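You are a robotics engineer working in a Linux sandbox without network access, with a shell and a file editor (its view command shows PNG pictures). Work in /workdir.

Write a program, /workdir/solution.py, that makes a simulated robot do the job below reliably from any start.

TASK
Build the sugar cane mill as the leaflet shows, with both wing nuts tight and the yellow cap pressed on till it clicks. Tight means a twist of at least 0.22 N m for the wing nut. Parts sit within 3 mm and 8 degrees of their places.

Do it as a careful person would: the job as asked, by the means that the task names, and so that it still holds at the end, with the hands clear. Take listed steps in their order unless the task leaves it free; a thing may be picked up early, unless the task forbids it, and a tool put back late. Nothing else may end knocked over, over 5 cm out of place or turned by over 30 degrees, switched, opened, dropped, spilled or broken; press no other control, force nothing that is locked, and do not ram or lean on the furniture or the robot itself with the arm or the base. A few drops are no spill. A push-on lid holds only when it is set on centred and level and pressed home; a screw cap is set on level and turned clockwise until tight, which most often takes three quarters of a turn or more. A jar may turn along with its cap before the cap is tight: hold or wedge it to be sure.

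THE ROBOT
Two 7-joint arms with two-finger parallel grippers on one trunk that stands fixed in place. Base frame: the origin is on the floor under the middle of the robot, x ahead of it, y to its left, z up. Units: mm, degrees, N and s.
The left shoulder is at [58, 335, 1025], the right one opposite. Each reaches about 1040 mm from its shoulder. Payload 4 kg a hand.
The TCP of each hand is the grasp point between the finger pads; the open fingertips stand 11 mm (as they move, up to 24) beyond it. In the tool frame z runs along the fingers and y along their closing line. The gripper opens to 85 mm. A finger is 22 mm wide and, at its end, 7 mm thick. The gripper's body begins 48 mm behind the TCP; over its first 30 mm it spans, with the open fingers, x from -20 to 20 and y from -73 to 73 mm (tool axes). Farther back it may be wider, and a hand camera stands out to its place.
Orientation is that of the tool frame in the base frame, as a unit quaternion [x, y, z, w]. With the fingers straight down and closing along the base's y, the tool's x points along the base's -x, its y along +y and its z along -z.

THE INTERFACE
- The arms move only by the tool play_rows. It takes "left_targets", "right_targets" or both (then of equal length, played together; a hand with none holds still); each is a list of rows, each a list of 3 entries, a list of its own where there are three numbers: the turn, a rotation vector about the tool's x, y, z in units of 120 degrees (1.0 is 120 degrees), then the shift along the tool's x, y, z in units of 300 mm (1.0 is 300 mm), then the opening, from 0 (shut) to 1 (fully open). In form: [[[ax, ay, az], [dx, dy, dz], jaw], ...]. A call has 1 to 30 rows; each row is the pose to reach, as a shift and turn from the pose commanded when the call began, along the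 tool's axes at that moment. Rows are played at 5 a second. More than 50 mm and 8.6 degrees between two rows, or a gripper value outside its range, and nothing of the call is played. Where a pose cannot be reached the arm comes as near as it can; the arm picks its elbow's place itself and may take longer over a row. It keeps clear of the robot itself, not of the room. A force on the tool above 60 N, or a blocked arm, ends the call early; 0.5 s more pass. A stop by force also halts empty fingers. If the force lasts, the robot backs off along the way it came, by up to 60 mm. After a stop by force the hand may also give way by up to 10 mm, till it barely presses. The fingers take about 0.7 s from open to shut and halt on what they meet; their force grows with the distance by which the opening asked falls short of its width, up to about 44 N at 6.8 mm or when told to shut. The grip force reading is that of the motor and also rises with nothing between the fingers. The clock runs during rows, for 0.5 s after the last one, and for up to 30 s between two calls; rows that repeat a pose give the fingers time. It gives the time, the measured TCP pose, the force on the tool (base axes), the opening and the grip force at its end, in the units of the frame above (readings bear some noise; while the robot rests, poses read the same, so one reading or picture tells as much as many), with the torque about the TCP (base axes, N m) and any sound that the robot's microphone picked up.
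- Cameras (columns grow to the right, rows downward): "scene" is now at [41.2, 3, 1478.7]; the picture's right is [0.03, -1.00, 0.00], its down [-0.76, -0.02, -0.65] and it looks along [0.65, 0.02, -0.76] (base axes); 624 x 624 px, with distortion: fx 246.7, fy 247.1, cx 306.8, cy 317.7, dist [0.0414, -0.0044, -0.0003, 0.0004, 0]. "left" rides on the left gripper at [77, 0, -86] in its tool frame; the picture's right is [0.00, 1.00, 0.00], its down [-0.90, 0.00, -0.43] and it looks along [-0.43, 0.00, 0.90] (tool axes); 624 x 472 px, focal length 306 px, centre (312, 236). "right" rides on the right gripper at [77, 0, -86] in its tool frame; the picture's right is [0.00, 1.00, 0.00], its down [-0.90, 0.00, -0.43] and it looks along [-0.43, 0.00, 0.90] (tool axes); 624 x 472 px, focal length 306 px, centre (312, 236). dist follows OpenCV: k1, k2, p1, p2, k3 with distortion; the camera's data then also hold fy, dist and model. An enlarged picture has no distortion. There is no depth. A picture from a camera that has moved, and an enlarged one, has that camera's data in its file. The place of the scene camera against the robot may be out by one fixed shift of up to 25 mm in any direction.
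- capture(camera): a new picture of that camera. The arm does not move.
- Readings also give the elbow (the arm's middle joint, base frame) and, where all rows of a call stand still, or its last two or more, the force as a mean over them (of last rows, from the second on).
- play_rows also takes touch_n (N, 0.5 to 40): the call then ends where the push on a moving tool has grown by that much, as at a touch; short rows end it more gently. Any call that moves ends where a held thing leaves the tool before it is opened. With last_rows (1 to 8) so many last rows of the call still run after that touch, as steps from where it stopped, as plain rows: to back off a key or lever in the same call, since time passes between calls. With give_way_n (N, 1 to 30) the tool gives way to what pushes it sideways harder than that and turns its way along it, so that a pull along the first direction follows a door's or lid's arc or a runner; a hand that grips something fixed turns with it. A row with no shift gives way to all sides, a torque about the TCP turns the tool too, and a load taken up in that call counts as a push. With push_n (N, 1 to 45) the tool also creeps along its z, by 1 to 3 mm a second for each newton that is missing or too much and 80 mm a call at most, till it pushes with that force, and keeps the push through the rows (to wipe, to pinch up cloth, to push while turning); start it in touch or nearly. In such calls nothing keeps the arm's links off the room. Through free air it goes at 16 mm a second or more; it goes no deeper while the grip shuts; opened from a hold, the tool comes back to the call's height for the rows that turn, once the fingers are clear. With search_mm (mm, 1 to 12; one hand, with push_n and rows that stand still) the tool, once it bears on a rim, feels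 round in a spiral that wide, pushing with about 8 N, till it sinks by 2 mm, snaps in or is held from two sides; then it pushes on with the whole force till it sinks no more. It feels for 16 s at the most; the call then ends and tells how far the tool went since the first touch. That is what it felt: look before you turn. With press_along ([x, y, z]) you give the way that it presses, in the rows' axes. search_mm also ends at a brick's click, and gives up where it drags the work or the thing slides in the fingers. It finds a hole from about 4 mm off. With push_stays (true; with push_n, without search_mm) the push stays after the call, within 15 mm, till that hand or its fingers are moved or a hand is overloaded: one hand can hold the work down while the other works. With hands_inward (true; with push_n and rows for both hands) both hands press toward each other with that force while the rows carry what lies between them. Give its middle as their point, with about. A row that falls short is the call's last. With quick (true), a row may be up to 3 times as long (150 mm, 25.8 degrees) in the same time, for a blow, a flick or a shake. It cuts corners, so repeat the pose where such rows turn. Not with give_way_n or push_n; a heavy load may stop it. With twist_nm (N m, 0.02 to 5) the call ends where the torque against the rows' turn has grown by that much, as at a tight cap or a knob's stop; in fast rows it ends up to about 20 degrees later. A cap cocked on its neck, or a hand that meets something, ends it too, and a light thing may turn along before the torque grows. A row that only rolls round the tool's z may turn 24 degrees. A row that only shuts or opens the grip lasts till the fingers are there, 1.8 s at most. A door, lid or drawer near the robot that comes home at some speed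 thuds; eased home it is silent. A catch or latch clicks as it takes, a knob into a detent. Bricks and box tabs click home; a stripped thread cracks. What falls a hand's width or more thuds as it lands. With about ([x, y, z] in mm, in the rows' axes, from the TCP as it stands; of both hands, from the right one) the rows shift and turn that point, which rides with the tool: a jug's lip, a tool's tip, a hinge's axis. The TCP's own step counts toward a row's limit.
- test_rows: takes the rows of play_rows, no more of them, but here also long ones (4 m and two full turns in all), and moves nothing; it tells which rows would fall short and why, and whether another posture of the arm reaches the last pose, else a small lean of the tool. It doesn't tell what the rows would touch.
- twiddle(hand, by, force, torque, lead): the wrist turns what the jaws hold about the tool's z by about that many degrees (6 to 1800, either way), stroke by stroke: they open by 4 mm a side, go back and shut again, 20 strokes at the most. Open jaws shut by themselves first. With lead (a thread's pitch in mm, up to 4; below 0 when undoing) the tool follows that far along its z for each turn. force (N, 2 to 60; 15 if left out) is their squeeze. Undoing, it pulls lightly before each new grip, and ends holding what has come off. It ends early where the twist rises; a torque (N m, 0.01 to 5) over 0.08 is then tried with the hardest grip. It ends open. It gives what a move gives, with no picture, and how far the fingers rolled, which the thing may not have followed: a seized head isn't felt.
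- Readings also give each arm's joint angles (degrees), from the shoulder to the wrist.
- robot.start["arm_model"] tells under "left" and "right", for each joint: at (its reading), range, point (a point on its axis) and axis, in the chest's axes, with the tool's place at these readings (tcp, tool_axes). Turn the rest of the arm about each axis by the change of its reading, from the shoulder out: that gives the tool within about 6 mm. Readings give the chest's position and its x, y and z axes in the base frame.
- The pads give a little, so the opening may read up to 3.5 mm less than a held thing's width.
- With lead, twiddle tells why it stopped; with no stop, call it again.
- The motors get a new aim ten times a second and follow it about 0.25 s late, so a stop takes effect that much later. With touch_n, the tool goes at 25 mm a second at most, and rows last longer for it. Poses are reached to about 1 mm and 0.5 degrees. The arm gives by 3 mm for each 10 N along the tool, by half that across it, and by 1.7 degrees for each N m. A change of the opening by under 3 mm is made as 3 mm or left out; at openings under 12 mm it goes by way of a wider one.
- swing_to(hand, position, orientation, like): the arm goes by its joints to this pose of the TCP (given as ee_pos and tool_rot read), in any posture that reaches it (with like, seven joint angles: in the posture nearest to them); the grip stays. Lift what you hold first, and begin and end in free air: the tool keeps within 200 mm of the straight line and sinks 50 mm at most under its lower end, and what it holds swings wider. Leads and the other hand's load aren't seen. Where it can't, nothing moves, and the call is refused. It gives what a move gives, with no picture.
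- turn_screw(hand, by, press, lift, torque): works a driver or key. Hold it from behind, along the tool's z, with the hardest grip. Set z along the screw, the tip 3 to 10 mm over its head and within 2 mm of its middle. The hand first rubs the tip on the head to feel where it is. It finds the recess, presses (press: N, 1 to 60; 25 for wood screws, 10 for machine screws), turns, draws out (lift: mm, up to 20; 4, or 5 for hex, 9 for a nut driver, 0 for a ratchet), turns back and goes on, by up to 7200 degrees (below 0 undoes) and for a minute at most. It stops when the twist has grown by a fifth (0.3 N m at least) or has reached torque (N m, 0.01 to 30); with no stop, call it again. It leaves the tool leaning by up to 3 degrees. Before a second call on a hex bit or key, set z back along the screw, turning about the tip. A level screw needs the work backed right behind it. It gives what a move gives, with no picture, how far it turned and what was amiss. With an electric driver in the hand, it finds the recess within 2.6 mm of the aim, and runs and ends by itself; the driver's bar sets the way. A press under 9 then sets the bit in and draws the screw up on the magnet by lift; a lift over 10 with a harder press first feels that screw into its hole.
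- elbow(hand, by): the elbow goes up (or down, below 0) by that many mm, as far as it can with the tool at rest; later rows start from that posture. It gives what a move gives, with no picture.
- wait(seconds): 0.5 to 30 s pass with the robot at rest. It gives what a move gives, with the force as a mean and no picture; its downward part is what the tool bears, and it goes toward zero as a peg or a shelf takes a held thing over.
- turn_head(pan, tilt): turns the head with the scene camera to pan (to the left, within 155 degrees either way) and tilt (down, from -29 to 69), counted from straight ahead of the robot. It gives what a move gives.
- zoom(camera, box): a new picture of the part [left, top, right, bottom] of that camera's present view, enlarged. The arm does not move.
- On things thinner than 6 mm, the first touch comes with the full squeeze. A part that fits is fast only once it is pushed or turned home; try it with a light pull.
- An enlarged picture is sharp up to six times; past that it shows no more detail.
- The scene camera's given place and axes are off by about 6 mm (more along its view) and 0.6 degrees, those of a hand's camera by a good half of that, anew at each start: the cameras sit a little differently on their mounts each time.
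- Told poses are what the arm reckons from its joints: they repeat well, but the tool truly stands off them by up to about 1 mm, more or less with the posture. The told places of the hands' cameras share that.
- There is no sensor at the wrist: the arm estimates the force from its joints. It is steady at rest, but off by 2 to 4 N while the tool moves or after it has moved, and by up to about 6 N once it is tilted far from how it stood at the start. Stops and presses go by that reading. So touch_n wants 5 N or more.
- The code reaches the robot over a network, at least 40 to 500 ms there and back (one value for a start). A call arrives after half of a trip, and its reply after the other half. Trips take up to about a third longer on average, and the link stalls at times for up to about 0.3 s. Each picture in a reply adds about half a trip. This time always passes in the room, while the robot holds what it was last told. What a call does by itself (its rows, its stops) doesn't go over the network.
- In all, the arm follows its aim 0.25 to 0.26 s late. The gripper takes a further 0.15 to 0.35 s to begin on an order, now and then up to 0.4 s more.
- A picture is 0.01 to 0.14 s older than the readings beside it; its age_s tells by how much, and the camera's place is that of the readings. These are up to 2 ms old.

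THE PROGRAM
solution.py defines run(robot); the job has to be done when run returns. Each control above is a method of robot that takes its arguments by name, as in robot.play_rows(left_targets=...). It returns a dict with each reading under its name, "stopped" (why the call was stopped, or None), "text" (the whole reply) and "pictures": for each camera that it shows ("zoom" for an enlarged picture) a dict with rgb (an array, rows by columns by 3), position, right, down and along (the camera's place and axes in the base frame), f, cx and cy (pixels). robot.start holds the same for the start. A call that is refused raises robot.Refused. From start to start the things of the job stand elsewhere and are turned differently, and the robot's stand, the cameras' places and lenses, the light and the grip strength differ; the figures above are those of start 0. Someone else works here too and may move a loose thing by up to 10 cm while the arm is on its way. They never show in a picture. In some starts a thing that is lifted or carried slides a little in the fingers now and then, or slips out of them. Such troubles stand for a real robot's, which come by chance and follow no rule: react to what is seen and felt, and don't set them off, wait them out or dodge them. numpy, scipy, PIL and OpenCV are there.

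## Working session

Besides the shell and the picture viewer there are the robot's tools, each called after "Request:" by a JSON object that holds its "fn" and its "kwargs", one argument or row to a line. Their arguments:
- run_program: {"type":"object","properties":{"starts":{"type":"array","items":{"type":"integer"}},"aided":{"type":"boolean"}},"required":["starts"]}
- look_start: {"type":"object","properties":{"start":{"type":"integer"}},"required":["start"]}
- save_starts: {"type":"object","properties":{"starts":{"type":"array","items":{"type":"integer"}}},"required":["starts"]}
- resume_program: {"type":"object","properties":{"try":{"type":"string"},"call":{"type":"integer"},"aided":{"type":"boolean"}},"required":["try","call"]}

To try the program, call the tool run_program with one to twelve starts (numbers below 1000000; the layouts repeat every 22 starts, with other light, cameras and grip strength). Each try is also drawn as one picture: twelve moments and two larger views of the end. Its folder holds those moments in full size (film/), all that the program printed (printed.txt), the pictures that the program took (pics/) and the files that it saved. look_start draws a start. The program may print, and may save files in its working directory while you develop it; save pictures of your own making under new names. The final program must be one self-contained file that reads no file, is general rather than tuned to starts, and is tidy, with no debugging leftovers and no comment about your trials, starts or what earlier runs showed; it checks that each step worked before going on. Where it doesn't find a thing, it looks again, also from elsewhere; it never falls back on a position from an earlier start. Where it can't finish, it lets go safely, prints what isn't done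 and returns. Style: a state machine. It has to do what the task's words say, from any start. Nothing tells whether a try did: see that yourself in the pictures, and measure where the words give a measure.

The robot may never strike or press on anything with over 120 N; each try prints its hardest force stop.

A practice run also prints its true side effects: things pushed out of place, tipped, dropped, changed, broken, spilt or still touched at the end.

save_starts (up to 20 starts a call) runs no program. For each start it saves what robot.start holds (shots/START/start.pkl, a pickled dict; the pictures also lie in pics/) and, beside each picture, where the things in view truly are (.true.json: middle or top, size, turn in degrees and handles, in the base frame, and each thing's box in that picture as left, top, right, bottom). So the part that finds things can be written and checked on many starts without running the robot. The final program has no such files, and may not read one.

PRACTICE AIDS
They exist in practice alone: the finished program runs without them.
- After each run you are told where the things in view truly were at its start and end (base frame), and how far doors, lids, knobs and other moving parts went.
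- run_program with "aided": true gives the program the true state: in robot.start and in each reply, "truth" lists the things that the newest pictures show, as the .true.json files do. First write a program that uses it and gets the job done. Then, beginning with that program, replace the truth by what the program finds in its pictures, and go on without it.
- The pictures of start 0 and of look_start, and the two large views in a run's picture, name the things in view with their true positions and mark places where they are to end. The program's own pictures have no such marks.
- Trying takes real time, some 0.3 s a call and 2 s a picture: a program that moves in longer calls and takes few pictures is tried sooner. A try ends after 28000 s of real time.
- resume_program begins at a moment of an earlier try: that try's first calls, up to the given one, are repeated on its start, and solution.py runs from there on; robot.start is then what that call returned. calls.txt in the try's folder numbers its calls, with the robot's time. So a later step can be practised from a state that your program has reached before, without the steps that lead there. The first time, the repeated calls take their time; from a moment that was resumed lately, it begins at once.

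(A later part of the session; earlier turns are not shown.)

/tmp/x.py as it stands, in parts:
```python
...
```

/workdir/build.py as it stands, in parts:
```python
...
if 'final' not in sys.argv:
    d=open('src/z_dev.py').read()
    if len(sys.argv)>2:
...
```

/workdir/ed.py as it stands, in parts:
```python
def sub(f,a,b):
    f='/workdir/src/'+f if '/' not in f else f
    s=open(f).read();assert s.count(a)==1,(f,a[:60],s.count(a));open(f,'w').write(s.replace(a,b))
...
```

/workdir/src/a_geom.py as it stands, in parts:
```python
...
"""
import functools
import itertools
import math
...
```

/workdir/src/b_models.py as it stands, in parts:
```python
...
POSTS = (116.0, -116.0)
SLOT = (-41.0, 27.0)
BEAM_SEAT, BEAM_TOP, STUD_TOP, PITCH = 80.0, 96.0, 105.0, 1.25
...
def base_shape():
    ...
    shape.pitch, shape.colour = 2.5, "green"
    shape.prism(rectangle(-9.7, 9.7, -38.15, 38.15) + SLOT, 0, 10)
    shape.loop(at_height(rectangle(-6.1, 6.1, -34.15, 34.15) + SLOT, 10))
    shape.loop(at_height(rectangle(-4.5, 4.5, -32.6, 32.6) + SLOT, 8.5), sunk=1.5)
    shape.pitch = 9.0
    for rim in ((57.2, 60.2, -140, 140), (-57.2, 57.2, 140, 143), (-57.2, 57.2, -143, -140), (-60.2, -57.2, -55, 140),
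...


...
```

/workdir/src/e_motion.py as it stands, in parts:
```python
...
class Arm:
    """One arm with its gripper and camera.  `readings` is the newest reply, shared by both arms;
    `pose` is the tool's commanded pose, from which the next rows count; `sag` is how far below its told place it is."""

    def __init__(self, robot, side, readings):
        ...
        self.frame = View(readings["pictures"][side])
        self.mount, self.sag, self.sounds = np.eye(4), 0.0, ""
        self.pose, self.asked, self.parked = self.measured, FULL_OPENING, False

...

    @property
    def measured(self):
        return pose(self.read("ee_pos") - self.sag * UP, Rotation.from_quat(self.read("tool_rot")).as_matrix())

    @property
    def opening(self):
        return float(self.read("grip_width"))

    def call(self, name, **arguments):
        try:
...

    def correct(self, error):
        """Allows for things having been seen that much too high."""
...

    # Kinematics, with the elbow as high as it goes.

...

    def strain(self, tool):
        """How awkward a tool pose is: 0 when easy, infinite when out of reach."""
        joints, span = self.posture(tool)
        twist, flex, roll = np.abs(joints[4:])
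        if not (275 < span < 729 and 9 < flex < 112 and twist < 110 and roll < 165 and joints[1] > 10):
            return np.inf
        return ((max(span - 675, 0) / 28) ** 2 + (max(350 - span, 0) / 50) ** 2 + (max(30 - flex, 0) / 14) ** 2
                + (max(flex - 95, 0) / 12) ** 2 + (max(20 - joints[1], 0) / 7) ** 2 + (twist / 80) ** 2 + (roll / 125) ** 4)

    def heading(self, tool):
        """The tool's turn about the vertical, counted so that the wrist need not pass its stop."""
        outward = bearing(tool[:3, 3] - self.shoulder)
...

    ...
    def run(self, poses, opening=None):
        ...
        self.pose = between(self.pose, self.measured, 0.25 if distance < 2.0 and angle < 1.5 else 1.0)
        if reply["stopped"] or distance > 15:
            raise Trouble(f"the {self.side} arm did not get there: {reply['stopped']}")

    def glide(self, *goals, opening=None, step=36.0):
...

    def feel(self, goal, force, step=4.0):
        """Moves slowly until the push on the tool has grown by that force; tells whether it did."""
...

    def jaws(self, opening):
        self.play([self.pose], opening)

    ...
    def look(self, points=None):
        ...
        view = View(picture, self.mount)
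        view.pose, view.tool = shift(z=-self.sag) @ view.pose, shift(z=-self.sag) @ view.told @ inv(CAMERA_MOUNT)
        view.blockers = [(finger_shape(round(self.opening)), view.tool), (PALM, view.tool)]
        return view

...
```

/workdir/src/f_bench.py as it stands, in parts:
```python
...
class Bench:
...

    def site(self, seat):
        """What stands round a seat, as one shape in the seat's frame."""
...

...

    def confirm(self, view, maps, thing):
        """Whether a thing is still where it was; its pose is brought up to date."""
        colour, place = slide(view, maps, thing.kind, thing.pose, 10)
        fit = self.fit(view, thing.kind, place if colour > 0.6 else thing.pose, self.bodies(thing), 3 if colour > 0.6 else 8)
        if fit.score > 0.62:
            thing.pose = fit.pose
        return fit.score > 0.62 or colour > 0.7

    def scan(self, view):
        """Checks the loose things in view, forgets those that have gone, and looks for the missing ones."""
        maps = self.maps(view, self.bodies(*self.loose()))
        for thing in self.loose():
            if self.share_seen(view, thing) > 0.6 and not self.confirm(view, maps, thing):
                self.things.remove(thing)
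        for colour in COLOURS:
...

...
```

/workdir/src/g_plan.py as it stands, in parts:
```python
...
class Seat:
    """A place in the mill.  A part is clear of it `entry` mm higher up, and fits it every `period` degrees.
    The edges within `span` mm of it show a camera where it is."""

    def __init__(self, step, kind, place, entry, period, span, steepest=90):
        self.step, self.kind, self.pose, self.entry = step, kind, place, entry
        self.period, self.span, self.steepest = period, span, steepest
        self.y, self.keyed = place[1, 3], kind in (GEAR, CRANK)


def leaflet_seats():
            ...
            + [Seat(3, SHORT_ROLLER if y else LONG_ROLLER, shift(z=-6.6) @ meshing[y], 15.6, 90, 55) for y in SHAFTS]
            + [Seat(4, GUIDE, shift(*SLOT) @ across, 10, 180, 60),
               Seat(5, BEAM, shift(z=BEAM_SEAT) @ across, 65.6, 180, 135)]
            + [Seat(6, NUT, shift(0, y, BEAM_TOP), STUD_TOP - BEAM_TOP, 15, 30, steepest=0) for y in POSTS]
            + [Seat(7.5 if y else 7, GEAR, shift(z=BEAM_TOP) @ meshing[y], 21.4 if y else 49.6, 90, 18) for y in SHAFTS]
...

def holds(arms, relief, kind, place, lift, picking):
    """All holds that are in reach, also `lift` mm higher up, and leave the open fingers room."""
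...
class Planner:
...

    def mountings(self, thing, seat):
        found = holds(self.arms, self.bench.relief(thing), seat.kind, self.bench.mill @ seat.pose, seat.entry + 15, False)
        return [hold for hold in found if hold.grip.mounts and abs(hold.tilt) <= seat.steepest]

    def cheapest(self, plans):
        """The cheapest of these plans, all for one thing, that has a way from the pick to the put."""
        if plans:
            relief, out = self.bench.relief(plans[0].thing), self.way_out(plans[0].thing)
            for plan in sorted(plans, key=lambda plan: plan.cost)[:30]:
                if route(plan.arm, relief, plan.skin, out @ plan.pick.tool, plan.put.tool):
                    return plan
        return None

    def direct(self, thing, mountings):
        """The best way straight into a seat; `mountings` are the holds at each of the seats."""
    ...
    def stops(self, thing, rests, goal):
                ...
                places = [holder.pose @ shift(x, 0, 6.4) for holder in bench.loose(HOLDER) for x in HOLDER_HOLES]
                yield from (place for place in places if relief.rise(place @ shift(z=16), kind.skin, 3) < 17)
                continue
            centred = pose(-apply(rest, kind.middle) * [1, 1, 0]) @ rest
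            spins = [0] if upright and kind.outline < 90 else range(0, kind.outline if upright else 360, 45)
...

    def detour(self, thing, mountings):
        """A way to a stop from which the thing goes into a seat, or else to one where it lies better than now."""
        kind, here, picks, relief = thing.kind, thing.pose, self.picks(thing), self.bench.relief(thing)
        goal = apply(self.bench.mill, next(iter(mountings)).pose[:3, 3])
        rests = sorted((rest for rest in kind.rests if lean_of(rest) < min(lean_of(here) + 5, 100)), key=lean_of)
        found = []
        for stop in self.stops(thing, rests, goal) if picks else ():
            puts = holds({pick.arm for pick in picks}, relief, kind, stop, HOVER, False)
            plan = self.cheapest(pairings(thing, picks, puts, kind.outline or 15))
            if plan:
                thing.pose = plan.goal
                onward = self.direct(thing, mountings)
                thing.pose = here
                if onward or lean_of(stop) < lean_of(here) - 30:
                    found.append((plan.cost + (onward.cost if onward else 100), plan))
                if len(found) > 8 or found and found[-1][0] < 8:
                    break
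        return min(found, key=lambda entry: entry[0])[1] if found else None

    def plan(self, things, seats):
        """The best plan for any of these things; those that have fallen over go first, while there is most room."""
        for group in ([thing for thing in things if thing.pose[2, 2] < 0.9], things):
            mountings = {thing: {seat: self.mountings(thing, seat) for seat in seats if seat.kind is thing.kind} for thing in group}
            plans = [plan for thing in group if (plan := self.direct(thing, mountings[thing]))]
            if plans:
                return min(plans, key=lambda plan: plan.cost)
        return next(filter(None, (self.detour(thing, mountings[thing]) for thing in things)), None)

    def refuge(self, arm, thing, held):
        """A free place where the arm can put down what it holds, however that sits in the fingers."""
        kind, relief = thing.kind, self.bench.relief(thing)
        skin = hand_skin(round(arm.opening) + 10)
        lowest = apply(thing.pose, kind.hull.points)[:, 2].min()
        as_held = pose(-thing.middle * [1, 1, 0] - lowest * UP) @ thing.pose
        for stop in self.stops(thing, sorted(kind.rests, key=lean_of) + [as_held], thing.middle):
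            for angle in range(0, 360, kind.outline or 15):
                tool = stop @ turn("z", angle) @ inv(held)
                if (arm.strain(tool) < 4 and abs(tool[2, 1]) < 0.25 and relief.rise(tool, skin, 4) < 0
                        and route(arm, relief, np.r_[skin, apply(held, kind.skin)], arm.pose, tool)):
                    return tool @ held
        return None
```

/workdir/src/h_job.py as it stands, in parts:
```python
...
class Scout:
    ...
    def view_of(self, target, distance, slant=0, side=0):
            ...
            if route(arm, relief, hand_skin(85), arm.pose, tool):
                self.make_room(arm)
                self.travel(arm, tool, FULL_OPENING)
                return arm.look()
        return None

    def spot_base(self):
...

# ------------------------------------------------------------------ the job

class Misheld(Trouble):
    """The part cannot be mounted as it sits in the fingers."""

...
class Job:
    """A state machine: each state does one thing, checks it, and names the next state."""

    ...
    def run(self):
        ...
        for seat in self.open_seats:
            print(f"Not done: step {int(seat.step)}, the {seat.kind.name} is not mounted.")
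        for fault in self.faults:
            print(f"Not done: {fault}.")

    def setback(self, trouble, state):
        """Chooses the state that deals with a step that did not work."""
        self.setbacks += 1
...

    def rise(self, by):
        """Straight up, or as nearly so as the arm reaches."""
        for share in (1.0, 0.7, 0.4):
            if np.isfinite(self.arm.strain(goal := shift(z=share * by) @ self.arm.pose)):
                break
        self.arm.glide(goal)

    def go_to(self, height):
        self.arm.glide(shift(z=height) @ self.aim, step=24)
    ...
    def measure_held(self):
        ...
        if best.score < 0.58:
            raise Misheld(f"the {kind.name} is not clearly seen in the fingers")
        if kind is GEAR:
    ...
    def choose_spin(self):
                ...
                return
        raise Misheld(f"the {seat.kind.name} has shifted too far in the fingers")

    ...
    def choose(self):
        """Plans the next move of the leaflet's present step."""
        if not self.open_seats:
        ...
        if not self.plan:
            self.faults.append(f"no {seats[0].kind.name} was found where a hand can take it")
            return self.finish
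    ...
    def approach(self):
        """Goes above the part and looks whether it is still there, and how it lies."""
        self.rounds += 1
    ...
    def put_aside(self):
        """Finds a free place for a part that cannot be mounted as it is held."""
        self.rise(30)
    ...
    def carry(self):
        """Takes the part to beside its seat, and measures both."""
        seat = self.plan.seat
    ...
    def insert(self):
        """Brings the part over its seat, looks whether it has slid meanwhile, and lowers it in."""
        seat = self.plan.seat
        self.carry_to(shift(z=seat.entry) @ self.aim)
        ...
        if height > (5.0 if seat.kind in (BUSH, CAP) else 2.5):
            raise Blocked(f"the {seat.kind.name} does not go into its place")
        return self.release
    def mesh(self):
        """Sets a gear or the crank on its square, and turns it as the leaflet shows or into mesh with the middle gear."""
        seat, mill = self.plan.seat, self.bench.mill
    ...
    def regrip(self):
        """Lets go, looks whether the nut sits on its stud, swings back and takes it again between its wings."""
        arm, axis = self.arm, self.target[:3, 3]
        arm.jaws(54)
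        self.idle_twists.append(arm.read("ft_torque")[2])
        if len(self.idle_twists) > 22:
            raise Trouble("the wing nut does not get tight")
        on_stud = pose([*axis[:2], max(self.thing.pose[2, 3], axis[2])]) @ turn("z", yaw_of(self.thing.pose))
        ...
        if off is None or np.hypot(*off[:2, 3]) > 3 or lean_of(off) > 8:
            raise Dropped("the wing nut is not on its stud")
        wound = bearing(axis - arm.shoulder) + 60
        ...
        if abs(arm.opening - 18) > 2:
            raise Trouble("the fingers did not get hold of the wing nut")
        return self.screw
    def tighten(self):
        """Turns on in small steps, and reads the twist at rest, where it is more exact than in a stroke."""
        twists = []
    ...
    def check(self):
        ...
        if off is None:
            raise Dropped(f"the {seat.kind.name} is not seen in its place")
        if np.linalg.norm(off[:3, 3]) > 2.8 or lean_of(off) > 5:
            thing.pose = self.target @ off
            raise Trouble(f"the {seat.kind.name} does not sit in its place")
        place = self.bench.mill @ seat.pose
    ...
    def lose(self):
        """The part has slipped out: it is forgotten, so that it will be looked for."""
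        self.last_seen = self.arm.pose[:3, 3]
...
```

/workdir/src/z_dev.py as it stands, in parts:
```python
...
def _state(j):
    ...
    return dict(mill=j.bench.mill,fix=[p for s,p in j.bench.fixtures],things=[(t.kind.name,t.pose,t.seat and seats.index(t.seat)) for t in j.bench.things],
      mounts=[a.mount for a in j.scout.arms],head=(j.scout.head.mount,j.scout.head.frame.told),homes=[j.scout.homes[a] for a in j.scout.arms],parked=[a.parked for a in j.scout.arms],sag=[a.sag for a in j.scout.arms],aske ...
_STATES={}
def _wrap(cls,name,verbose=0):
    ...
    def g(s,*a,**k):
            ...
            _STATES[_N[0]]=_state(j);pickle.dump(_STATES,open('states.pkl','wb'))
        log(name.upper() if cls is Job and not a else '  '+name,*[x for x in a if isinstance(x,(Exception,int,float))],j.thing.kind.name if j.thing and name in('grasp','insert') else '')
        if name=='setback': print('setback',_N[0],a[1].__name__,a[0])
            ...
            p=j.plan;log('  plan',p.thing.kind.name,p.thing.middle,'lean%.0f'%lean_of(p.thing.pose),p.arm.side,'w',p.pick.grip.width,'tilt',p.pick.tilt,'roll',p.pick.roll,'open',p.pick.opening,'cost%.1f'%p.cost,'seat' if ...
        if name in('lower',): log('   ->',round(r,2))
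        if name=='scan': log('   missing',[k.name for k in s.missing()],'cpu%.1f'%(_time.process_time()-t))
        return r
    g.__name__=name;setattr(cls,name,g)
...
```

```bash
cd /workdir && cp -r src src_v1 && python - <<'E'
from ed import *
# slot
sub('b_models.py','SLOT = (-41.0, 27.0)','SLOT, SLOT_RIM = (-42.0, 27.0), 13.8')
sub('b_models.py','''    shape.prism(rectangle(-9.7, 9.7, -38.15, 38.15) + SLOT, 0, 10)
    shape.loop(at_height(rectangle(-6.1, 6.1, -34.15, 34.15) + SLOT, 10))
    shape.loop(at_height(rectangle(-4.5, 4.5, -32.6, 32.6) + SLOT, 8.5), sunk=1.5)
''','''    shape.prism(rectangle(-9.5, 9.5, -38, 38) + SLOT, 0, SLOT_RIM)
    shape.loop(at_height(rectangle(-6, 6, -34.1, 34.1) + SLOT, SLOT_RIM))
    shape.loop(at_height(rectangle(-4.5, 4.5, -32.5, 32.5) + SLOT, SLOT_RIM - 1.4), sunk=1.5)
''')
# arm
sub('e_motion.py','''from which the next rows count; `sag` is how far below its told place it is."""''','''from which the next rows count; `shunned` are poses where things went wrong."""''')
sub('e_motion.py','self.mount, self.sag, self.sounds = np.eye(4), 0.0, ""','self.mount, self.sounds, self.shunned = np.eye(4), "", []')
sub('e_motion.py','self.read("ee_pos") - self.sag * UP','self.read("ee_pos")')
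between('e_motion.py','    def correct(self, error):','    # Kinematics','')
between('e_motion.py','    def strain(self, tool):','    def heading(','''    def strain(self, tool):
        """How awkward a tool pose is: 0 when easy, infinite when out of reach."""
        joints, span = self.posture(tool)
        inward, lift, (twist, flex, roll) = joints[0], joints[1], np.abs(joints[4:])
        if not (275 < span < 729 and inward < 47 and lift > 10 and 9 < flex < 112 and twist < 110 and roll < 165):
            return np.inf
        excesses = ((span - 675) / 28, (350 - span) / 50, (inward - 38) / 6, (20 - lift) / 7, (30 - flex) / 14, (flex - 95) / 12)
        mishaps = sum(math.dist(tool[:3, 3], bad[:3, 3]) < 70 and np.vdot(tool[:3, :3], bad[:3, :3]) > 2.7 for bad in self.shunned)
        return sum(max(excess, 0) ** 2 for excess in excesses) + (twist / 80) ** 2 + (roll / 125) ** 4 + 3.0 * mishaps

''')
sub('e_motion.py','''        if reply["stopped"] or distance > 15:
''','''        if reply["stopped"] or distance > 15:
            self.shunned += [poses[-1]] * 3
''')
sub('e_motion.py','''    def jaws(self, opening):''','''    def press(self):
        """From a light touch, presses straight down with about 50 N; the arm gives twice as much along the tool as across it."""
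        way = unit(UP + self.pose[2, 2] * self.pose[:3, 2])
        self.play([pose(-4 * way) @ self.pose])
        self.feel(pose(-36 * way) @ self.pose, 40.0, step=1.3)

    def jaws(self, opening):''')
sub('e_motion.py','''        view.pose, view.tool = shift(z=-self.sag) @ view.pose, shift(z=-self.sag) @ view.told @ inv(CAMERA_MOUNT)
''','''        view.tool = view.told @ inv(CAMERA_MOUNT)
''')
# bench
between('f_bench.py','    def site(self, seat):','    def holds(','''    def lift(self, by):
        """Corrects the height of everything."""
        up = shift(z=by)
        self.mill, self.fixtures = up @ self.mill, [(shape, up @ place) for shape, place in self.fixtures]
        for thing in self.things:
            thing.pose = up @ thing.pose

    def site(self, seat):
        """What stands round a seat, as one shape in the seat's frame."""
        shape, back = Shape(1.0), inv(self.mill @ seat.pose)
        parts = [(BASE.shape, self.mill)] + [thing.body for thing in self.mounted()]
        for part, place in parts if seat.step else [holder.body for holder in self.loose(HOLDER)]:
            shape.include(part, back @ place, seat.span)
        return shape

''')
between('f_bench.py','    def confirm(self','    def scan(','''    def confirm(self, view, maps, thing):
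        """Whether a thing is still where it was; its pose is brought up to date."""
        colour, place = slide(view, maps, thing.kind, thing.pose, 10)
        guesses = [(place, 3)] * bool(colour > 0.6) + [(thing.pose, 8)]
        best = Fit(None, 0.0, 0)
        for place, reach in guesses:
            if best.score < 0.72:
                best = max(best, self.fit(view, thing.kind, place, self.bodies(thing), reach), key=lambda fit: fit.score)
        clear = best.score > (0.55 if colour > 0.6 else 0.62)
        if clear:
            thing.pose = best.pose
        return clear or colour > 0.7

''')
# plan
sub('g_plan.py','''    """A place in the mill.  A part is clear''','''    """A place in the mill, or (step 0) in the holder.  A part is clear''')
sub('g_plan.py','''A part is clear of it `entry` mm higher up, and fits it every `period` degrees.
    The edges within `span` mm of it show a camera where it is."""

    def __init__(self, step, kind, place, entry, period, span, steepest=90):
        self.step, self.kind, self.pose, self.entry = step, kind, place, entry
        self.period, self.span, self.steepest = period, span, steepest
''','''A part is clear of it `entry` mm higher up, and fits it
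    every `period` degrees.  The edges within `span` mm of it show a camera where it is."""

    def __init__(self, step, kind, place, entry, period, span, tilts=(-20, 90)):
        self.step, self.kind, self.pose, self.entry = step, kind, place, entry
        self.period, self.span, self.tilts = period, span, tilts
''')
sub('g_plan.py','shift(*SLOT) @ across, 10, 180, 60)','shift(*SLOT) @ across, SLOT_RIM, 180, 60)')
sub('g_plan.py','steepest=0)','tilts=(0, 0))')
between('g_plan.py','    def mountings(self','    def cheapest(','''    def mountings(self, thing, seat):
        """The holds at a seat; a hand that leans backward sees the part at a flat angle, which costs."""
        found = holds(self.arms, self.bench.relief(thing), seat.kind, self.bench.mill @ seat.pose, seat.entry + 15, False)
        for hold in found:
            hold.cost += (min(hold.tilt, 0) / 14) ** 2
        return [hold for hold in found if hold.grip.mounts and seat.tilts[0] <= hold.tilt <= seat.tilts[1]]

    def hole(self, kind, place):
        """The holder's hole as a seat, if a stop is in one."""
        if kind in ROLLERS and place[2, 2] > 0.99 and place[2, 3] > self.bench.level + 3:
            return Seat(0, kind, inv(self.bench.mill) @ place, 15.6, 15, 130)
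        return None

''')
sub('g_plan.py','''kind.skin, 3) < 17)
                continue
''','''kind.skin, 3) < 17)
''')
between('g_plan.py','    def detour(self',None,'''    def detour(self, thing, mountings):
        """A way to a stop from which the thing goes into a seat, or can be stood up, or where it lies better than now."""
        kind, here, picks, relief = thing.kind, thing.pose, self.picks(thing), self.bench.relief(thing)
        goal, period = apply(self.bench.mill, next(iter(mountings)).pose[:3, 3]), kind.outline or 15
        rests = sorted((rest for rest in kind.rests if lean_of(rest) < min(lean_of(here) + 5, 100)), key=lean_of)
        found, standing = [], []
        for stop in self.stops(thing, rests, goal) if picks else ():
            puts = holds(self.arms, relief, kind, stop, HOVER, False)
            standing += puts if lean_of(stop) < 5 else []
            if plan := self.cheapest(pairings(thing, picks, puts, period)):
                thing.pose = plan.goal
                wobbly = kind in ROLLERS and lean_of(stop) < 5 and not self.hole(kind, stop)
                if onward := self.direct(thing, mountings):
                    found.append((plan.cost + onward.cost + 20 * wobbly, plan))
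                elif lean_of(stop) > 5 and (onward := self.cheapest(pairings(thing, self.picks(thing), standing, period))):
                    found.append((plan.cost + onward.cost + 50, plan))
                elif lean_of(stop) < lean_of(here) - 30:
                    found.append((plan.cost + 100, plan))
                thing.pose = here
                if len(found) > 8 or found and found[-1][0] < 8:
                    break
        return min(found, key=lambda entry: entry[0])[1] if found else None

    def plan(self, things, seats):
        """The best plan for any of these things; those that have fallen over go first, while there is most room."""
        fallen = [thing for thing in things if thing.pose[2, 2] < 0.9]
        for group in (fallen, [thing for thing in things if thing not in fallen]):
            mountings = {thing: {seat: self.mountings(thing, seat) for seat in seats if seat.kind is thing.kind} for thing in group}
            plans = [plan for thing in group if (plan := self.direct(thing, mountings[thing]))]
            if plans:
                return min(plans, key=lambda plan: plan.cost)
            if plan := next(filter(None, (self.detour(thing, mountings[thing]) for thing in group)), None):
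                return plan
        return None

    def refuge(self, arm, thing, held, origin):
        """The tool's pose that puts down what an arm holds, however it sits in the fingers: in a free place, or at `origin`."""
        kind, relief = thing.kind, self.bench.relief(thing)
        skin = hand_skin(round(arm.opening) + 10)
        lowest = apply(thing.pose, kind.hull.points)[:, 2].min()
        as_held = pose(-thing.middle * [1, 1, 0] - lowest * UP) @ thing.pose
        stops = self.stops(thing, sorted(kind.rests, key=lean_of) + [as_held], thing.middle)
        for stop in itertools.chain(stops, [origin]):
            tools = [stop @ turn("z", angle) @ inv(held) for angle in range(0, 360, kind.outline or 15)]
            for tool in sorted(tools, key=arm.strain):
                if (arm.strain(tool) < (np.inf if stop is origin else 4) and abs(tool[2, 1]) < 0.25
                        and relief.rise(tool, skin, 4) < (3 if stop is origin else 0)
                        and route(arm, relief, np.r_[skin, apply(held, kind.skin)], arm.pose, tool)):
                    return tool
        return None
''')
s=open('src/h_job.py').read()
i=s.index('\n\n# ------------------------------------------------------------------ the job')
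open('src/h_scout.py','w').write(s[:i]);import os;os.remove('src/h_job.py')
sub('h_scout.py','''                self.make_room(arm)
                self.travel(arm, tool, FULL_OPENING)
                return arm.look()
        return None
''','''                with contextlib.suppress(Trouble):
                    self.make_room(arm)
                    self.travel(arm, tool, FULL_OPENING)
                    return arm.look()
        return None

    def poke(self, point, opening=0):
        """Sets a hand's fingertips lightly on a point, from above.  Gives the arm, and its pose for a touch right at the point."""
        relief, skin, choices = self.bench.relief(), hand_skin(opening), []
        for heading, tilt in itertools.product(ALL_ROUND, (0, 5, 10, 20, 30)):
            tool = hand_pose((0, 0, 0), heading, tilt)
            tips = apply(tool, skin)
            tool = pose(point - np.average(tips, 0, np.exp(3 * (tips[:, 2].min() - tips[:, 2])))) @ tool
            if relief.rise(tool, skin, 4) < 4:
                choices += [(arm.strain(tool) + arm.strain(shift(z=HOVER) @ tool) + (tilt / 5) ** 2 + arm.parked
                             + apart(arm.pose, tool)[1] / 90, arm, tool) for arm in self.arms]
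        cost, arm, tool = min(choices, key=lambda choice: choice[0], default=(np.inf, None, None))
        if np.isinf(cost):
            raise Trouble("no hand reaches the spot that is to be touched")
        self.make_room(arm)
        self.travel(arm, shift(z=12) @ tool, opening)
        if not arm.feel(shift(z=-12) @ tool, 8.0):
            raise Trouble("the fingertips met nothing")
        return arm, tool

    def feel_level(self):
        """Touches the deck, which tells its height better than any picture does."""
        arm, expected = self.poke(apply(self.bench.mill, [34, 0, 0]))
        error = arm.measured[2, 3] - expected[2, 3]
        arm.glide(shift(z=HOVER) @ expected)
        self.bench.lift(error)
        self.head.mount = inv(self.head.frame.told) @ shift(z=error) @ self.head.frame.told @ self.head.mount
''')
sub('a_geom.py','import functools\n','import contextlib\nimport functools\n')
sub('/workdir/build.py','[a-h]','[a-j]');sub('/workdir/off.py',"'h_job'","'h_scout','i_load','j_job'")
E
cat > src/i_load.py <<'E'


# ------------------------------------------------------------------ a part in a hand

class Misheld(Trouble):
    """The part cannot be mounted as it sits in the fingers."""


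class Load:
    """A part on its way.  `held` is its pose in the tool's frame, and `target` the pose that it is to get;
    `berth` is the tool's planned pose for that, and `socket` the seat's pose as the hand's camera sees it."""

    def __init__(self, bench, plan):
        self.bench, self.arm, self.thing, self.kind = bench, plan.arm, plan.thing, plan.thing.kind
        self.grip, self.origin, self.gripped, self.clarity = plan.pick.grip, plan.thing.pose, True, 0.72
        self.held = plan.held if plan.pick.roll else inv(self.arm.measured) @ self.origin
        self.seat = self.socket = self.berth = self.target = self.opening = None

    def bind(self, target, berth, seat, opening):
        """Sets where the part is to go, and how far the fingers open there."""
        self.target, self.berth, self.seat, self.opening = target, berth, seat, opening

    @property
    def aim(self):
        """The tool's pose that puts the part on its target."""
        return self.target @ inv(self.held)

    @property
    def height(self):
        """How far the part is above its target."""
        return (self.arm.measured @ self.held)[2, 3] - self.target[2, 3]

    @property
    def skin(self):
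        return np.r_[hand_skin(round(self.grip.width)), apply(self.held, self.kind.skin)]

    def between_pads(self, tool):
        """A level frame at the middle of the grip, with y across the pads."""
        return pose(apply(tool, (fingertip(self.grip.width) - self.grip.depth) * UP)) @ turn("z", bearing(tool[:3, 1]) - 90)

    # Moves.

    def carry_to(self, tool):
        """Takes the part to above that tool pose, clear of everything."""
        stops = route(self.arm, self.bench.relief(self.thing), self.skin, self.arm.pose, tool)
        if not stops:
            raise Trouble(f"the {self.kind.name} has no free way")
        self.arm.run(eased(self.arm.pose, stops[0], 27) + paced(stops, 32))
        self.arm.raise_elbow()

    def go_to(self, height):
        self.arm.glide(shift(z=height) @ self.aim, step=24)

    def lower(self, height, force=9.0):
        """Lowers the part to that height, or until it meets something; tells the height reached."""
        self.arm.feel(shift(z=height) @ self.aim, force)
        return self.height

    def turn(self, angles, rises, **options):
        """Turns the part about its target's axis by these angles, one a row; tells whether that was stopped."""
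        arm, axis, start = self.arm, self.target[:3, 3], self.arm.pose
        rows = [shift(z=rise) @ swivel(start, axis, angle) for angle, rise in zip(angles, rises)]
        stopped = arm.play(rows, **options)["stopped"]
        self.thing.pose = arm.pose @ self.held
        return bool(stopped)

    def let_go(self, opening=None):
        self.gripped = False
        self.arm.jaws(opening or self.opening)

    # Measuring.  A picture tells depth badly, so heights that are known are not left to the fit.

    def measure(self, resting=False):
        """Finds how the part sits in the fingers.  Once it is lifted it may sink in them, and a long one may swing."""
        arm, kind, others = self.arm, self.kind, self.bench.bodies(self.thing)
        points = apply(arm.pose @ self.held, kind.hull.points)
        view, best = arm.look(np.r_[points + 8, points - 8]), Fit(None, 0.0, 0)
        sway = 4.0 * (kind.radius > 45)
        usual = [3, 2, 0, sway, sway, 5] if resting else [0, 0.5, 9, sway, 2 * sway, 3]
        for spread in (usual, [5, 1, 5, 3, 4, 6], [14, 2, 14, 9, 35, 15]):
            fit = locate([view], kind.shape, view.tool @ self.held, spread, self.between_pads(view.tool), others)
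            best = fit if fit.score > best.score + 0.08 else best
            if best.score > self.clarity:
                break
        if best.score < 0.55:
            raise Misheld(f"the {kind.name} is not clearly seen in the fingers")
        spin = 0
        if kind is GEAR:
            spin = max((0, 30, -30), key=lambda spin: refine([view], kind.shape, best.pose @ turn("z", spin),
                                                             np.full(6, 0.5), None, others).score)
        self.held = inv(view.tool) @ best.pose @ turn("z", spin)
        self.clarity = np.clip(best.score - 0.06, 0.66, 0.8)
        self.thing.pose = arm.pose @ self.held

    def stand_off(self):
        """A tool pose beside the seat from which the camera looks past the part at the seat."""
        arm, seat, skin = self.arm, self.seat, self.skin
        site, relief = self.bench.site(seat), self.bench.relief(self.thing)
        above = shift(z=seat.entry + 16) @ self.aim
        local = site.edges_from(apply(inv(self.bench.mill @ seat.pose) @ above, CAMERA_MOUNT[:3, 3]))[0]
        points = apply(self.bench.mill @ seat.pose, local)
        weights = 1 / (1 + (np.hypot(local[:, 0], local[:, 1]) / (0.5 * seat.span)) ** 2)

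        def worth(tool):
            arm.frame.pose = tool @ CAMERA_MOUNT
            hand = [(finger_shape(round(arm.opening)), tool), (PALM, tool), (self.kind.shape, tool @ self.held)]
            seen = arm.frame.shows(arm.frame.project(points)) & arm.frame.unhidden(points, hand)
            return (np.average(seen, weights=weights) - 0.02 * arm.strain(tool) - 0.002 * apart(tool, above)[0]
                    - 0.004 * max(relief.rise(tool, skin) + 16, 0))

        return max([above] + [shift(*xy) @ above for radius in (30, 50, 80) for xy in circle(radius, 8)], key=worth)

    def measure_seat(self):
        """Finds the seat as this hand's camera sees it; on a shaft, it is turned as the shaft's square is."""
        bench, seat = self.bench, self.seat
        site, place = bench.site(seat), bench.mill @ seat.pose
        view = self.arm.look(apply(place, np.r_[site.points, corners(-25, 25, -25, 25, -10, seat.entry + 5)]))
        square = yaw_of(inv(place) @ bench.part_at(seat.y, *ROLLERS).pose) if seat.keyed else 0
        swing = 45 if seat.keyed else 10 if seat.kind is CAP else 0.6 if seat.kind is BEAM else 0 if seat.step else 3
        reach = 4.5 if seat.step else 9
        others = [thing.body for thing in bench.loose() if seat.step or thing.kind is not HOLDER]
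        fit = locate([view], site, place, [reach, reach, 0, 0, 0, swing], None, others)
        self.socket = (fit.pose if fit.score > 0.48 and fit.count > 40 else place) @ turn("z", square)

    def measure_middle_gear(self):
        middle = self.bench.part_at(0, GEAR)
        view = self.arm.look(apply(middle.pose, 1.3 * GEAR.hull.points))
        fit = locate([view], GEAR.shape, middle.pose, [4, 4, 0, 0, 0, 15], None, self.bench.bodies(middle))
        if fit.score > 0.55:
            middle.pose = middle.pose @ turn("z", yaw_of(inv(middle.pose) @ fit.pose))

    def take_aim(self, offset=(0, 0)):
        """Sets the target in the socket, or that far off along and across the pads, turned so that the hand can follow."""
        arm, seat, relief = self.arm, self.seat, self.bench.relief(self.thing)
        period = 90 if seat.keyed else seat.period
        as_held = yaw_of(inv(self.socket) @ self.berth @ self.held)
        aside = pose(self.between_pads(self.berth)[:3, :2] @ offset)
        for spin in [round(as_held / period) * period] * (period >= 90) + [as_held] * (period < 90 or seat.kind in ROLLERS):
            self.target = aside @ self.socket @ turn("z", spin)
            if (np.isfinite(arm.strain(self.aim) + arm.strain(shift(z=seat.entry + 8) @ self.aim))
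                    and relief.rise(self.aim, hand_skin(self.opening), 1) < 2.0):
                return
        raise Misheld(f"the {seat.kind.name} has shifted too far in the fingers")

    def observe(self, place, spin):
        """Fits the released part near that place, whose turn is known within `spin` degrees."""
        points, others = apply(place, self.kind.hull.points), self.bench.bodies(self.thing)
        view, best = self.arm.look(np.r_[points + 12, points - 12]), Fit(place, 0.0, 0)
        for spread in ([3, 3, 0, 0, 0, spin], [3, 3, 9, 4, 4, spin]):
            fit = locate([view], self.kind.shape, place, spread, None, others)
            best = fit if fit.score > best.score + 0.07 else best
        return best
E
cat > src/j_job.py <<'E'


# ------------------------------------------------------------------ the job

PROBES = ((0, 0), (1.8, 0), (-1.8, 0), (0, 1.8), (0, -1.8), (3.6, 0), (-3.6, 0))
LEANS = {BUSH: 1.5, LONG_ROLLER: 2.0, SHORT_ROLLER: 2.0, BEAM: 3.0}


class Job:
    """A state machine: each state does one thing, checks it, and names the next state."""

    def __init__(self, robot):
        self.scout = Scout(robot)
        self.open_seats, self.faults = leaflet_seats(), []
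        self.bench = self.planner = self.plan = self.load = self.inspected = self.last_seen = None
        self.setbacks = self.rounds = self.probes = self.presses = 0
        self.idle_twists = []

    def run(self):
        state = self.survey
        while state:
            try:
                state = state()
            except Trouble as trouble:
                state = self.setback(trouble, state)
        for seat in self.open_seats:
            print(f"Not done: step {int(seat.step)}, the {seat.kind.name} is not mounted.")
        for fault in self.faults:
            print(f"Not done: {fault}.")

    def setback(self, trouble, state):
        """Chooses the state that deals with a step that did not work."""
        self.setbacks += 1
        self.inspected, load = None, self.load
        if state == self.finish:
            return None
        if state in (self.survey, self.put_aside) or self.setbacks > 12:
            self.faults.append(str(trouble))
            return self.finish
        if state in (self.screw, self.tighten) or state == self.regrip and not isinstance(trouble, Dropped):
            return self.regrip
        if isinstance(trouble, Dropped) or load and load.gripped and load.arm.opening < load.grip.width - 8:
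            return self.lose
        if state in (self.approach, self.grasp):
            self.plan.arm.shunned.append(self.plan.pick.tool)
        elif load and load.gripped:
            load.arm.shunned.append(load.berth)
        return self.put_aside if load and load.gripped else self.choose

    # Finding and taking a part.

    def survey(self):
        self.scout.survey()
        self.bench = self.scout.bench
        self.planner = Planner(self.scout.arms, self.bench)
        self.scout.search(PARTS + (HOLDER,))
        self.scout.feel_level()
        return self.choose

    def choose(self):
        """Plans the next move of the leaflet's present step."""
        self.load = None
        if not self.open_seats:
            return self.finish
        seats = [seat for seat in self.open_seats if seat.step == self.open_seats[0].step]
        kinds = {seat.kind for seat in seats}
        self.scout.search(kinds, self.last_seen)
        things, self.last_seen = [thing for thing in self.bench.loose() if thing.kind in kinds], None
        self.plan = self.planner.plan(things, seats)
        if self.plan:
            return self.grasp if self.plan.at_hand and self.plan.thing is self.inspected else self.approach
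        for thing in things:
            self.last_seen = thing.middle
            self.bench.things.remove(thing)
        self.setbacks += 4
        raise Trouble(f"no {seats[0].kind.name} was found where a hand can take it")

    def approach(self):
        """Goes above the part and looks whether it is still there, and how it lies."""
        arm, thing, bench = self.plan.arm, self.plan.thing, self.bench
        self.rounds += 1
        if self.rounds > 25:
            raise Trouble(f"the {thing.kind.name} could not be got at")
        self.scout.make_room(arm)
        self.scout.travel(arm, self.plan.hover, min(self.plan.pick.opening + 24, FULL_OPENING))
        view, self.last_seen = arm.look(), thing.middle
        bench.scan(view)
        self.inspected = bench.inspect(view, thing) if thing in bench.things else None
        if not self.inspected and thing in bench.things:
            bench.things.remove(thing)
            arm.shunned.append(self.plan.pick.tool)
        return self.choose

    def grasp(self):
        plan, self.inspected = self.plan, None
        arm, pick, name = plan.arm, plan.pick, plan.thing.kind.name
        arm.glide(plan.hover, opening=pick.opening)
        if arm.feel(pick.tool, 8.0, step=5.0) and arm.pose[2, 3] > pick.tool[2, 3] + 2.5:
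            arm.rise(HOVER)
            raise Trouble(f"the fingers met something above the {name}")
        arm.jaws(0)
        if not -5 < arm.opening - pick.grip.width < 2.5:
            arm.jaws(pick.opening)
            arm.rise(HOVER)
            raise Trouble(f"the fingers did not get hold of the {name}")
        load = self.load = Load(self.bench, plan)
        load.bind(plan.goal, plan.put.tool, plan.seat or self.planner.hole(load.kind, plan.goal), plan.put.opening)
        with contextlib.suppress(Misheld):
            load.measure(resting=True)
        out, arm.sounds = self.planner.way_out(load.thing), ""
        if out[:3, 3].any():
            arm.glide(shift(z=1.5) @ out @ arm.pose, step=12)
            load.origin = out @ load.origin
        return self.carry if load.seat else self.set_down

    def put_aside(self):
        """Finds a free place for a part that cannot be mounted as it is held."""
        load, arm = self.load, self.load.arm
        arm.rise(30)
        load.thing.pose = arm.pose @ load.held
        berth = self.planner.refuge(arm, load.thing, load.held, load.origin)
        if berth is None:
            raise Trouble(f"there is no place to put the {load.kind.name} down")
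        load.bind(berth @ load.held, berth, self.planner.hole(load.kind, berth @ load.held), round(arm.opening) + 10)
        return self.carry if load.seat else self.set_down

    def set_down(self):
        load, held = self.load, self.load.held
        load.carry_to(load.aim)
        with contextlib.suppress(Misheld):
            load.measure()
        if np.isinf(load.arm.strain(load.aim)) or self.bench.relief(load.thing).rise(load.aim, hand_skin(load.opening), 2) > 1:
            load.held = held
        load.go_to(max(load.height, 20))
        load.go_to(20)
        load.lower(-12, 7.0)
        load.thing.pose = load.target
        load.let_go()
        load.arm.rise(HOVER)
        return self.choose

    def lose(self):
        """The part has slipped out: it is forgotten, so that it will be looked for."""
        load = self.load
        self.last_seen = load.arm.pose[:3, 3]
        self.bench.things.remove(load.thing)
        load.let_go()
        return self.choose

    # Mounting it.

    def carry(self):
        """Takes the part to beside its seat, and measures both."""
        load, self.probes, self.presses = self.load, 0, 0
        load.carry_to(load.stand_off())
        load.measure()
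        load.measure_seat()
        if load.kind is GEAR and load.seat.y:
            load.measure_middle_gear()
        return self.insert

    def insert(self):
        """Brings the part over its seat, looks whether it has slid meanwhile, and lowers it in.
        If it meets a rim, the next try is a little to one side."""
        load, seat, offset = self.load, self.load.seat, PROBES[self.probes]
        load.take_aim(offset)
        load.carry_to(shift(z=seat.entry) @ load.aim)
        load.go_to(seat.entry + 8)
        load.measure()
        load.take_aim(offset)
        load.go_to(seat.entry + 4)
        if not seat.keyed or self.mesh():
            height = load.lower(-4)
            if seat.kind is NUT and height < seat.entry + 2.5:
                self.idle_twists = []
                return self.screw
            if seat.kind is BUSH and height < 7:
                load.arm.press()
                return self.release
            if height < (6.5 if seat.kind is CAP else 4.5):
                return self.release
        self.probes += 1
        if self.probes == len(PROBES):
            raise Trouble(f"the {seat.kind.name} does not go into its place")
        return self.insert

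    def mesh(self):
        """Sets a gear or the crank on its square, and turns it as the leaflet shows or into mesh with the middle gear."""
        load, seat, mill = self.load, self.load.seat, self.bench.mill
        engaged = 13.5 if seat.y else 4.0
        if load.lower(engaged) > engaged + 3.5:
            return False
        spin = yaw_of(inv(mill @ seat.pose) @ load.target)
        angle = wrap(-spin - yaw_of(inv(mill) @ self.bench.part_at(0, GEAR).pose), 30) if seat.y else wrap(-spin, seat.period)
        if abs(angle) > 1:
            angles = np.linspace(0, angle, int(abs(angle) / 4) + 2)[1:]
            load.turn(angles, 0 * angles)
            load.target = load.target @ turn("z", angle)
        return True

    def screw(self):
        """Gives the nut a stroke along its thread, as far as the wrist goes or until it resists."""
        load, arm, first = self.load, self.load.arm, not self.idle_twists
        room = arm.heading(arm.pose) - bearing(load.target[:3, 3] - arm.shoulder) + 103
        angles = -np.arange(6, room, 6)
        resists = room > 6 and load.turn(angles, PITCH * angles / 360 - 1.2 * first, twist_nm=0.5)
        return self.tighten if resists and not first else self.regrip

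    def regrip(self):
        """Lets go, looks whether the nut sits on its stud, swings back and takes it again between its wings."""
        load, arm, axis = self.load, self.load.arm, self.load.socket[:3, 3]
        load.let_go(54)
        self.idle_twists.append(arm.read("ft_torque")[2])
        if len(self.idle_twists) > 22:
            raise Trouble("the wing nut does not get tight")
        on_stud = pose([*axis[:2], max(load.thing.pose[2, 3], axis[2])]) @ turn("z", yaw_of(load.thing.pose))
        fit = load.observe(on_stud, 45)
        if fit.score < 0.5 or np.hypot(*(fit.pose - on_stud)[:2, 3]) > 3.5 or lean_of(fit.pose) > 8:
            raise Dropped("the wing nut is not on its stud")
        wound, start = bearing(axis - arm.shoulder) + 60, arm.pose
        goal = hand_pose(axis + (fingertip(18) + 3.5) * UP, wound + wrap(yaw_of(fit.pose) - wound, 180))
        arm.run(paced([arm.blend(start, goal, share) for share in np.linspace(0, 1, 9)], 48))
        arm.jaws(0)
        load.thing.pose = pose(on_stud[:3, 3]) @ turn("z", yaw_of(fit.pose))
        load.held, load.target = inv(arm.pose) @ load.thing.pose, load.socket
        if abs(arm.opening - 18) > 2:
            raise Trouble("the fingers did not get hold of the wing nut")
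        return self.screw

    def tighten(self):
        """Turns on in small steps, and reads the twist at rest, where it is more exact than in a stroke."""
        load, twists = self.load, []
        for _ in range(9):
            load.turn([-1.5, -3.0], [0, 0])
            twists.append(load.arm.read("ft_torque")[2] - np.mean(self.idle_twists))
            if len(twists) > 1 and np.mean(twists[-2:]) > 0.42:
                return self.release
            if len(twists) > 4 and max(twists[-2:]) < 0.2:
                break
        return self.screw

    def release(self):
        load = self.load
        load.target = load.socket @ turn("z", yaw_of(inv(load.socket) @ load.arm.pose @ load.held))
        load.thing.pose = load.target
        load.let_go()
        load.arm.rise(HOVER)
        return self.press_home if load.kind is CAP else self.check

    def press_home(self):
        """Presses on a cap or bush with the fingertips; on its high side if it leans."""
        load, place = self.load, self.load.thing.pose
        self.presses += 1
        askew = load.kind is BUSH and lean_of(place) > 1
        aside = -11.5 * unit(place[:3, 2] * [1, 1, 0]) if askew else 0
        arm, touch = self.scout.poke(apply(place, load.kind.height * UP) + aside, 16 * (load.kind is BUSH and not askew))
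        arm.press()
        arm.glide(shift(z=12) @ touch)
        arm.glide(shift(z=HOVER) @ touch, opening=round(load.grip.width) + 20)
        arm.sounds, load.arm = load.arm.sounds * (arm is not load.arm) + arm.sounds, arm
        return self.check

    def check(self):
        """Looks, if need be from several sides, whether the part sits in its seat; the cap has to have clicked."""
        load, seat, thing, arm = self.load, self.load.seat, self.load.thing, self.load.arm
        spin, hover = 35 if seat.kind is NUT else 7, arm.pose
        fit = load.observe(load.target, spin)
        for other in (swivel(shift(z=15) @ hover, load.target[:3, 3], angle) for angle in (25, -25, 50, -50)):
            if fit.score < 0.55 and np.isfinite(arm.strain(other)):
                self.scout.travel(arm, other)
                fit = max(fit, load.observe(load.target, spin), key=lambda fit: fit.score)
        if fit.score < 0.42:
            raise Dropped(f"the {seat.kind.name} is not seen in its place")
        off, thing.pose = inv(load.target) @ fit.pose, fit.pose
        seated = off[2, 3] < 2.3 and np.hypot(*off[:2, 3]) < 3.2 and lean_of(off) < LEANS.get(seat.kind, 5.0)
        if not seated or seat.kind is CAP and not arm.clicked:
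            if seat.kind in (BUSH, CAP) and self.presses < 4:
                return self.press_home
            raise Trouble(f"the {seat.kind.name} does not sit in its place")
        return self.book if seat.step else self.choose

    def book(self):
        """Notes the part as mounted."""
        seat, thing = self.load.seat, self.load.thing
        place = self.bench.mill @ seat.pose
        thing.seat, thing.pose = seat, place @ turn("z", yaw_of(inv(place) @ thing.pose))
        if seat.keyed:
            shaft = self.bench.part_at(seat.y, *ROLLERS)
            shaft.pose = pose(shaft.pose[:3, 3], thing.pose[:3, :3])
        self.open_seats.remove(seat)
        self.setbacks = self.rounds = 0
        for arm in self.scout.arms:
            arm.shunned.clear()
        return self.choose

    def finish(self):
        """Sets down whatever is held, and takes the hands away."""
        if load := self.load:
            with contextlib.suppress(Trouble):
                if load.gripped:
                    load.arm.feel(shift(z=self.bench.level - load.arm.pose[2, 3]) @ load.arm.pose, 7.0)
            load.let_go()
        if self.planner:
            self.scout.make_room(None)


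def run(robot):
    Job(robot).run()
E
python - <<'E'
import sys;sys.path.insert(0,'/workdir')
from ed import *
sub('e_motion.py','''    def feel(self, goal, force''','''    def rise(self, by):
        """Straight up, or as nearly so as the arm reaches."""
        for share in (1.0, 0.7, 0.4):
            if np.isfinite(self.strain(goal := shift(z=share * by) @ self.pose)):
                break
        self.glide(goal)

    def feel(self, goal, force''')
sub('e_motion.py','''    def call(self, name''','''    @property
    def clicked(self):
        """Whether a push fit has been heard to go home, and not to come off again."""
        return max(self.sounds.rfind("snap"), self.sounds.rfind("click")) > self.sounds.rfind("pop")

    def call(self, name''')
sub('z_dev.py',"sag=[a.sag for a in j.scout.arms],","")
sub('z_dev.py',"        for a,g in zip(sc.arms,d.get('sag',(0,0))): a.correct(g)\n","")
sub('z_dev.py',"j.thing.kind.name if j.thing and name in('grasp','insert') else ''","j.plan.thing.kind.name if j.plan and name in('grasp','insert') else ''")
sub('z_dev.py',"""for _n in 'survey choose approach grasp put_aside lose release finish setback lower press_home tighten'.split(): _wrap(Job,_n)
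for _n in 'carry insert set_down""","""for _n in 'survey choose approach put_aside lose release finish setback press_home tighten'.split(): _wrap(Job,_n)
_wrap(Load,'lower');_wrap(Bench,'lift')
for _n in 'grasp carry insert set_down""")
sub('z_dev.py',"        if name in('lower',): log('   ->',round(r,2))\n","        if name in('lower',): log('   ->',round(r,2))\n        if name=='lift': log('   deck',s.mill[2,3])\n")
E
python build.py && python x.py | tail -1 | cut -c1-200; (python p1.py 0 1 2 3 4 5 6 7 8 9 > /tmp/p0.txt &  python p1.py 10 11 12 13 14 15 16 17 18 19 > /tmp/p1.txt; wait); cat /tmp/p0.txt /tmp/p1.txt | cut -c1-330
```

```text
2266 lines
<off.Plan object at 0x7f3074113570> 3.450453519821167
0 [690.  40.] bus:r10 bus:l20 bus:r20 rol:l10 rol:l10 rol:l20 gui:l0 bea:r30r-12(10) nut:l0 [l10,18 (1)->[-120.   50.]] nut:r0 gea:r20 gea:r10 gea:r30 cra:l10(8) cap:r20 9
1 [640.  40.] bus:r0 bus:r10 bus:l10 rol:l0 rol:l20 rol:l10 gui:l0 bea:l0 nut:l0 [l10,18 (1)->[-120.    0.]] nut:r0 gea:r10 gea:r10 gea:r10 cra:r10 cap:r20 9
2 [640.  39.] bus:r0 bus:l10 bus:r10 rol:l45(11) rol:l20 rol:r20 gui:l0 bea:r10r-6 nut:l0 [l10,18 (1)->[-120.    0.]] nut:r0 gea:r10 gea:r10 gea:r10 cra:r10 cap:r10 9
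3 [640. -12.] bus:r0 bus:r0 bus:l10 rol:l0 rol:l10 rol:l10 gui:l0 bea:r30 nut:l0 nut:r0 gea:r10 gea:r0 gea:r10 cra:r-10 cap:r20 7
4 [640.  40.] bus:r0 bus:l10 bus:l20 rol:l0 rol:l0 rol:l10 gui:l0 bea:l0 nut:l0 [l10,18 (1)->[-120.   50.]] nut:r0 gea:r10 gea:r10 gea:r20 cra:r10 cap:r10 10
5 [640.  90.] bus:l10 bus:r10 bus:r10 rol:l60(10) rol:l10 rol:l10 gui:l0 bea:l0 nut:l0 nut:l0 gea:l20 gea:r10 gea:r20 [l10,22 (4)->[-120.    7.]] cra:l0 cap:r10 8
6 [ 639. -262.] bus:r0 bus:r0 bus:r20 rol:r0 rol:r10 rol:r20 gui:r0 bea:r0 nut:r0 [r20,18 (1)->[ 40. 250.]] nut:r0 gea:r0 gea:r0 gea:r20 [r10,22 (5)->[120. -93.]] cra:r10 FAIL-cap?p0 8
7 [640. -60.] bus:r0 bus:l10 bus:r10 rol:l10 rol:r20 rol:l30 gui:l0 bea:r0r-6 nut:l0 [l10,18 (1)->[-120.    0.]] nut:r0 gea:r0 gea:r0 gea:r10 cra:r0 cap:r10 9
8 [640.  40.] bus:r0 bus:r10 bus:r20 rol:l0 rol:l0 rol:l10 gui:l0 bea:r10r-6 nut:l0 [l20,18 (3)->[-120.    0.]] nut:r0 gea:r10 gea:r10 gea:r10 cra:r20 cap:r10 9
9 [640. -10.] bus:r0 bus:r0 bus:l20 rol:l0 rol:l10 rol:l10 gui:l0 bea:r10 nut:l0 [l10,18 (1)->[-120.   50.]] nut:r0 gea:r10 gea:r0 gea:l20 cra:r20 cap:r20 8
10 [642. -59.] bus:r0 bus:r0 bus:l20 rol:l60(9) rol:l10 rol:l20 gui:l0 bea:r10 nut:l0 [l0,18 (1)->[-120.   50.]] nut:r0 gea:r0 gea:r0 gea:r20 cra:r0 cap:r0 8
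11 [640. -60.] bus:r0 bus:r0 bus:l10 rol:l10 rol:l10 rol:l20 gui:l0 bea:r0r-6 nut:l0 [l10,18 (2)->[-120.    0.]] nut:r0 gea:r0 gea:r0 gea:r10 cra:r0 cap:r0 10
12 [640.  40.] bus:l0 bus:r10 bus:l20 rol:l0 rol:l10 rol:l10 gui:l0 bea:l0 nut:l0 [l0,18 (3)->[-120.    0.]] nut:r0 gea:r10 gea:r10 gea:r10 cra:r-10 cap:r10 8
13 [640.  40.] bus:r10 bus:l10 bus:l20 rol:l0 rol:l0 rol:l10 gui:l0 bea:l0 [l10,18 (2)->[120. 200.]] nut:l0 [l20,18 (3)->[-120.    0.]] nut:r0 gea:r10 gea:r10 gea:l20 cra:l20 cap:r10 10
14 [640. -10.] bus:r0 bus:r0 bus:l10 rol:l0 rol:l10 rol:l20 gui:l0 bea:l30r-6(6) nut:l0 [l20,18 (4)->[-120.    0.]] nut:r0 gea:r10 gea:r0 gea:r20 cra:r0 cap:r10 9
15 [640. -59.] bus:l0 bus:r0 bus:r10 rol:l10 rol:l10 rol:l20 gui:l0 bea:r0 [l30,40 (7)->[ 80. 250.]] nut:l0 [l20,18 (2)->[-120.    0.]] nut:r0 gea:r0 gea:r0 gea:r0 cra:r10(4) cap:r0 10
16 [565. 480.] bus:l0 bus:l0 bus:l0 rol:l0 rol:l0 FAIL-long roller?p0 gui:l0 bea:l-10r6 nut:l0 nut:l0 gea:l10 gea:l10 gea:l30 cra:l0 cap:l45(5) 6
17 [640.  40.] bus:r0 bus:l0 bus:r10 rol:l0 rol:l0 rol:l10 gui:l0 bea:l0r6 nut:l0 [l10,18 (1)->[-120.    0.]] nut:r0 gea:r10 gea:r10 gea:r30 cra:r10 cap:r10 9
18 [640.  90.] bus:l0 bus:l10 bus:l10 rol:l0 rol:l10 rol:l10 gui:l0 bea:l0r6 nut:l0 [l0,4 (7)->[-120.    0.]] nut:r0 gea:l10 gea:r10 gea:r20 cra:r10 cap:r20 9
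19 [640.  90.] bus:l0 bus:r10 bus:r20 rol:l0 rol:l0 rol:l10 gui:l0 bea:l-10 nut:l0 [l10,18 (1)->[-120.    0.]] nut:r0 gea:r10 gea:r10 gea:l10 cra:r10 cap:r20 8
```

```bash
cd /workdir && python build.py && python -m pyflakes solution.py 2>/dev/null | head; ls src
```

```text
2266 lines
a_geom.py
b_models.py
c_vision.py
d_colour.py
e_motion.py
f_bench.py
g_plan.py
h_scout.py
i_load.py
j_job.py
lib0.py
lib1.py
x_collect.py
z_dev.py
```

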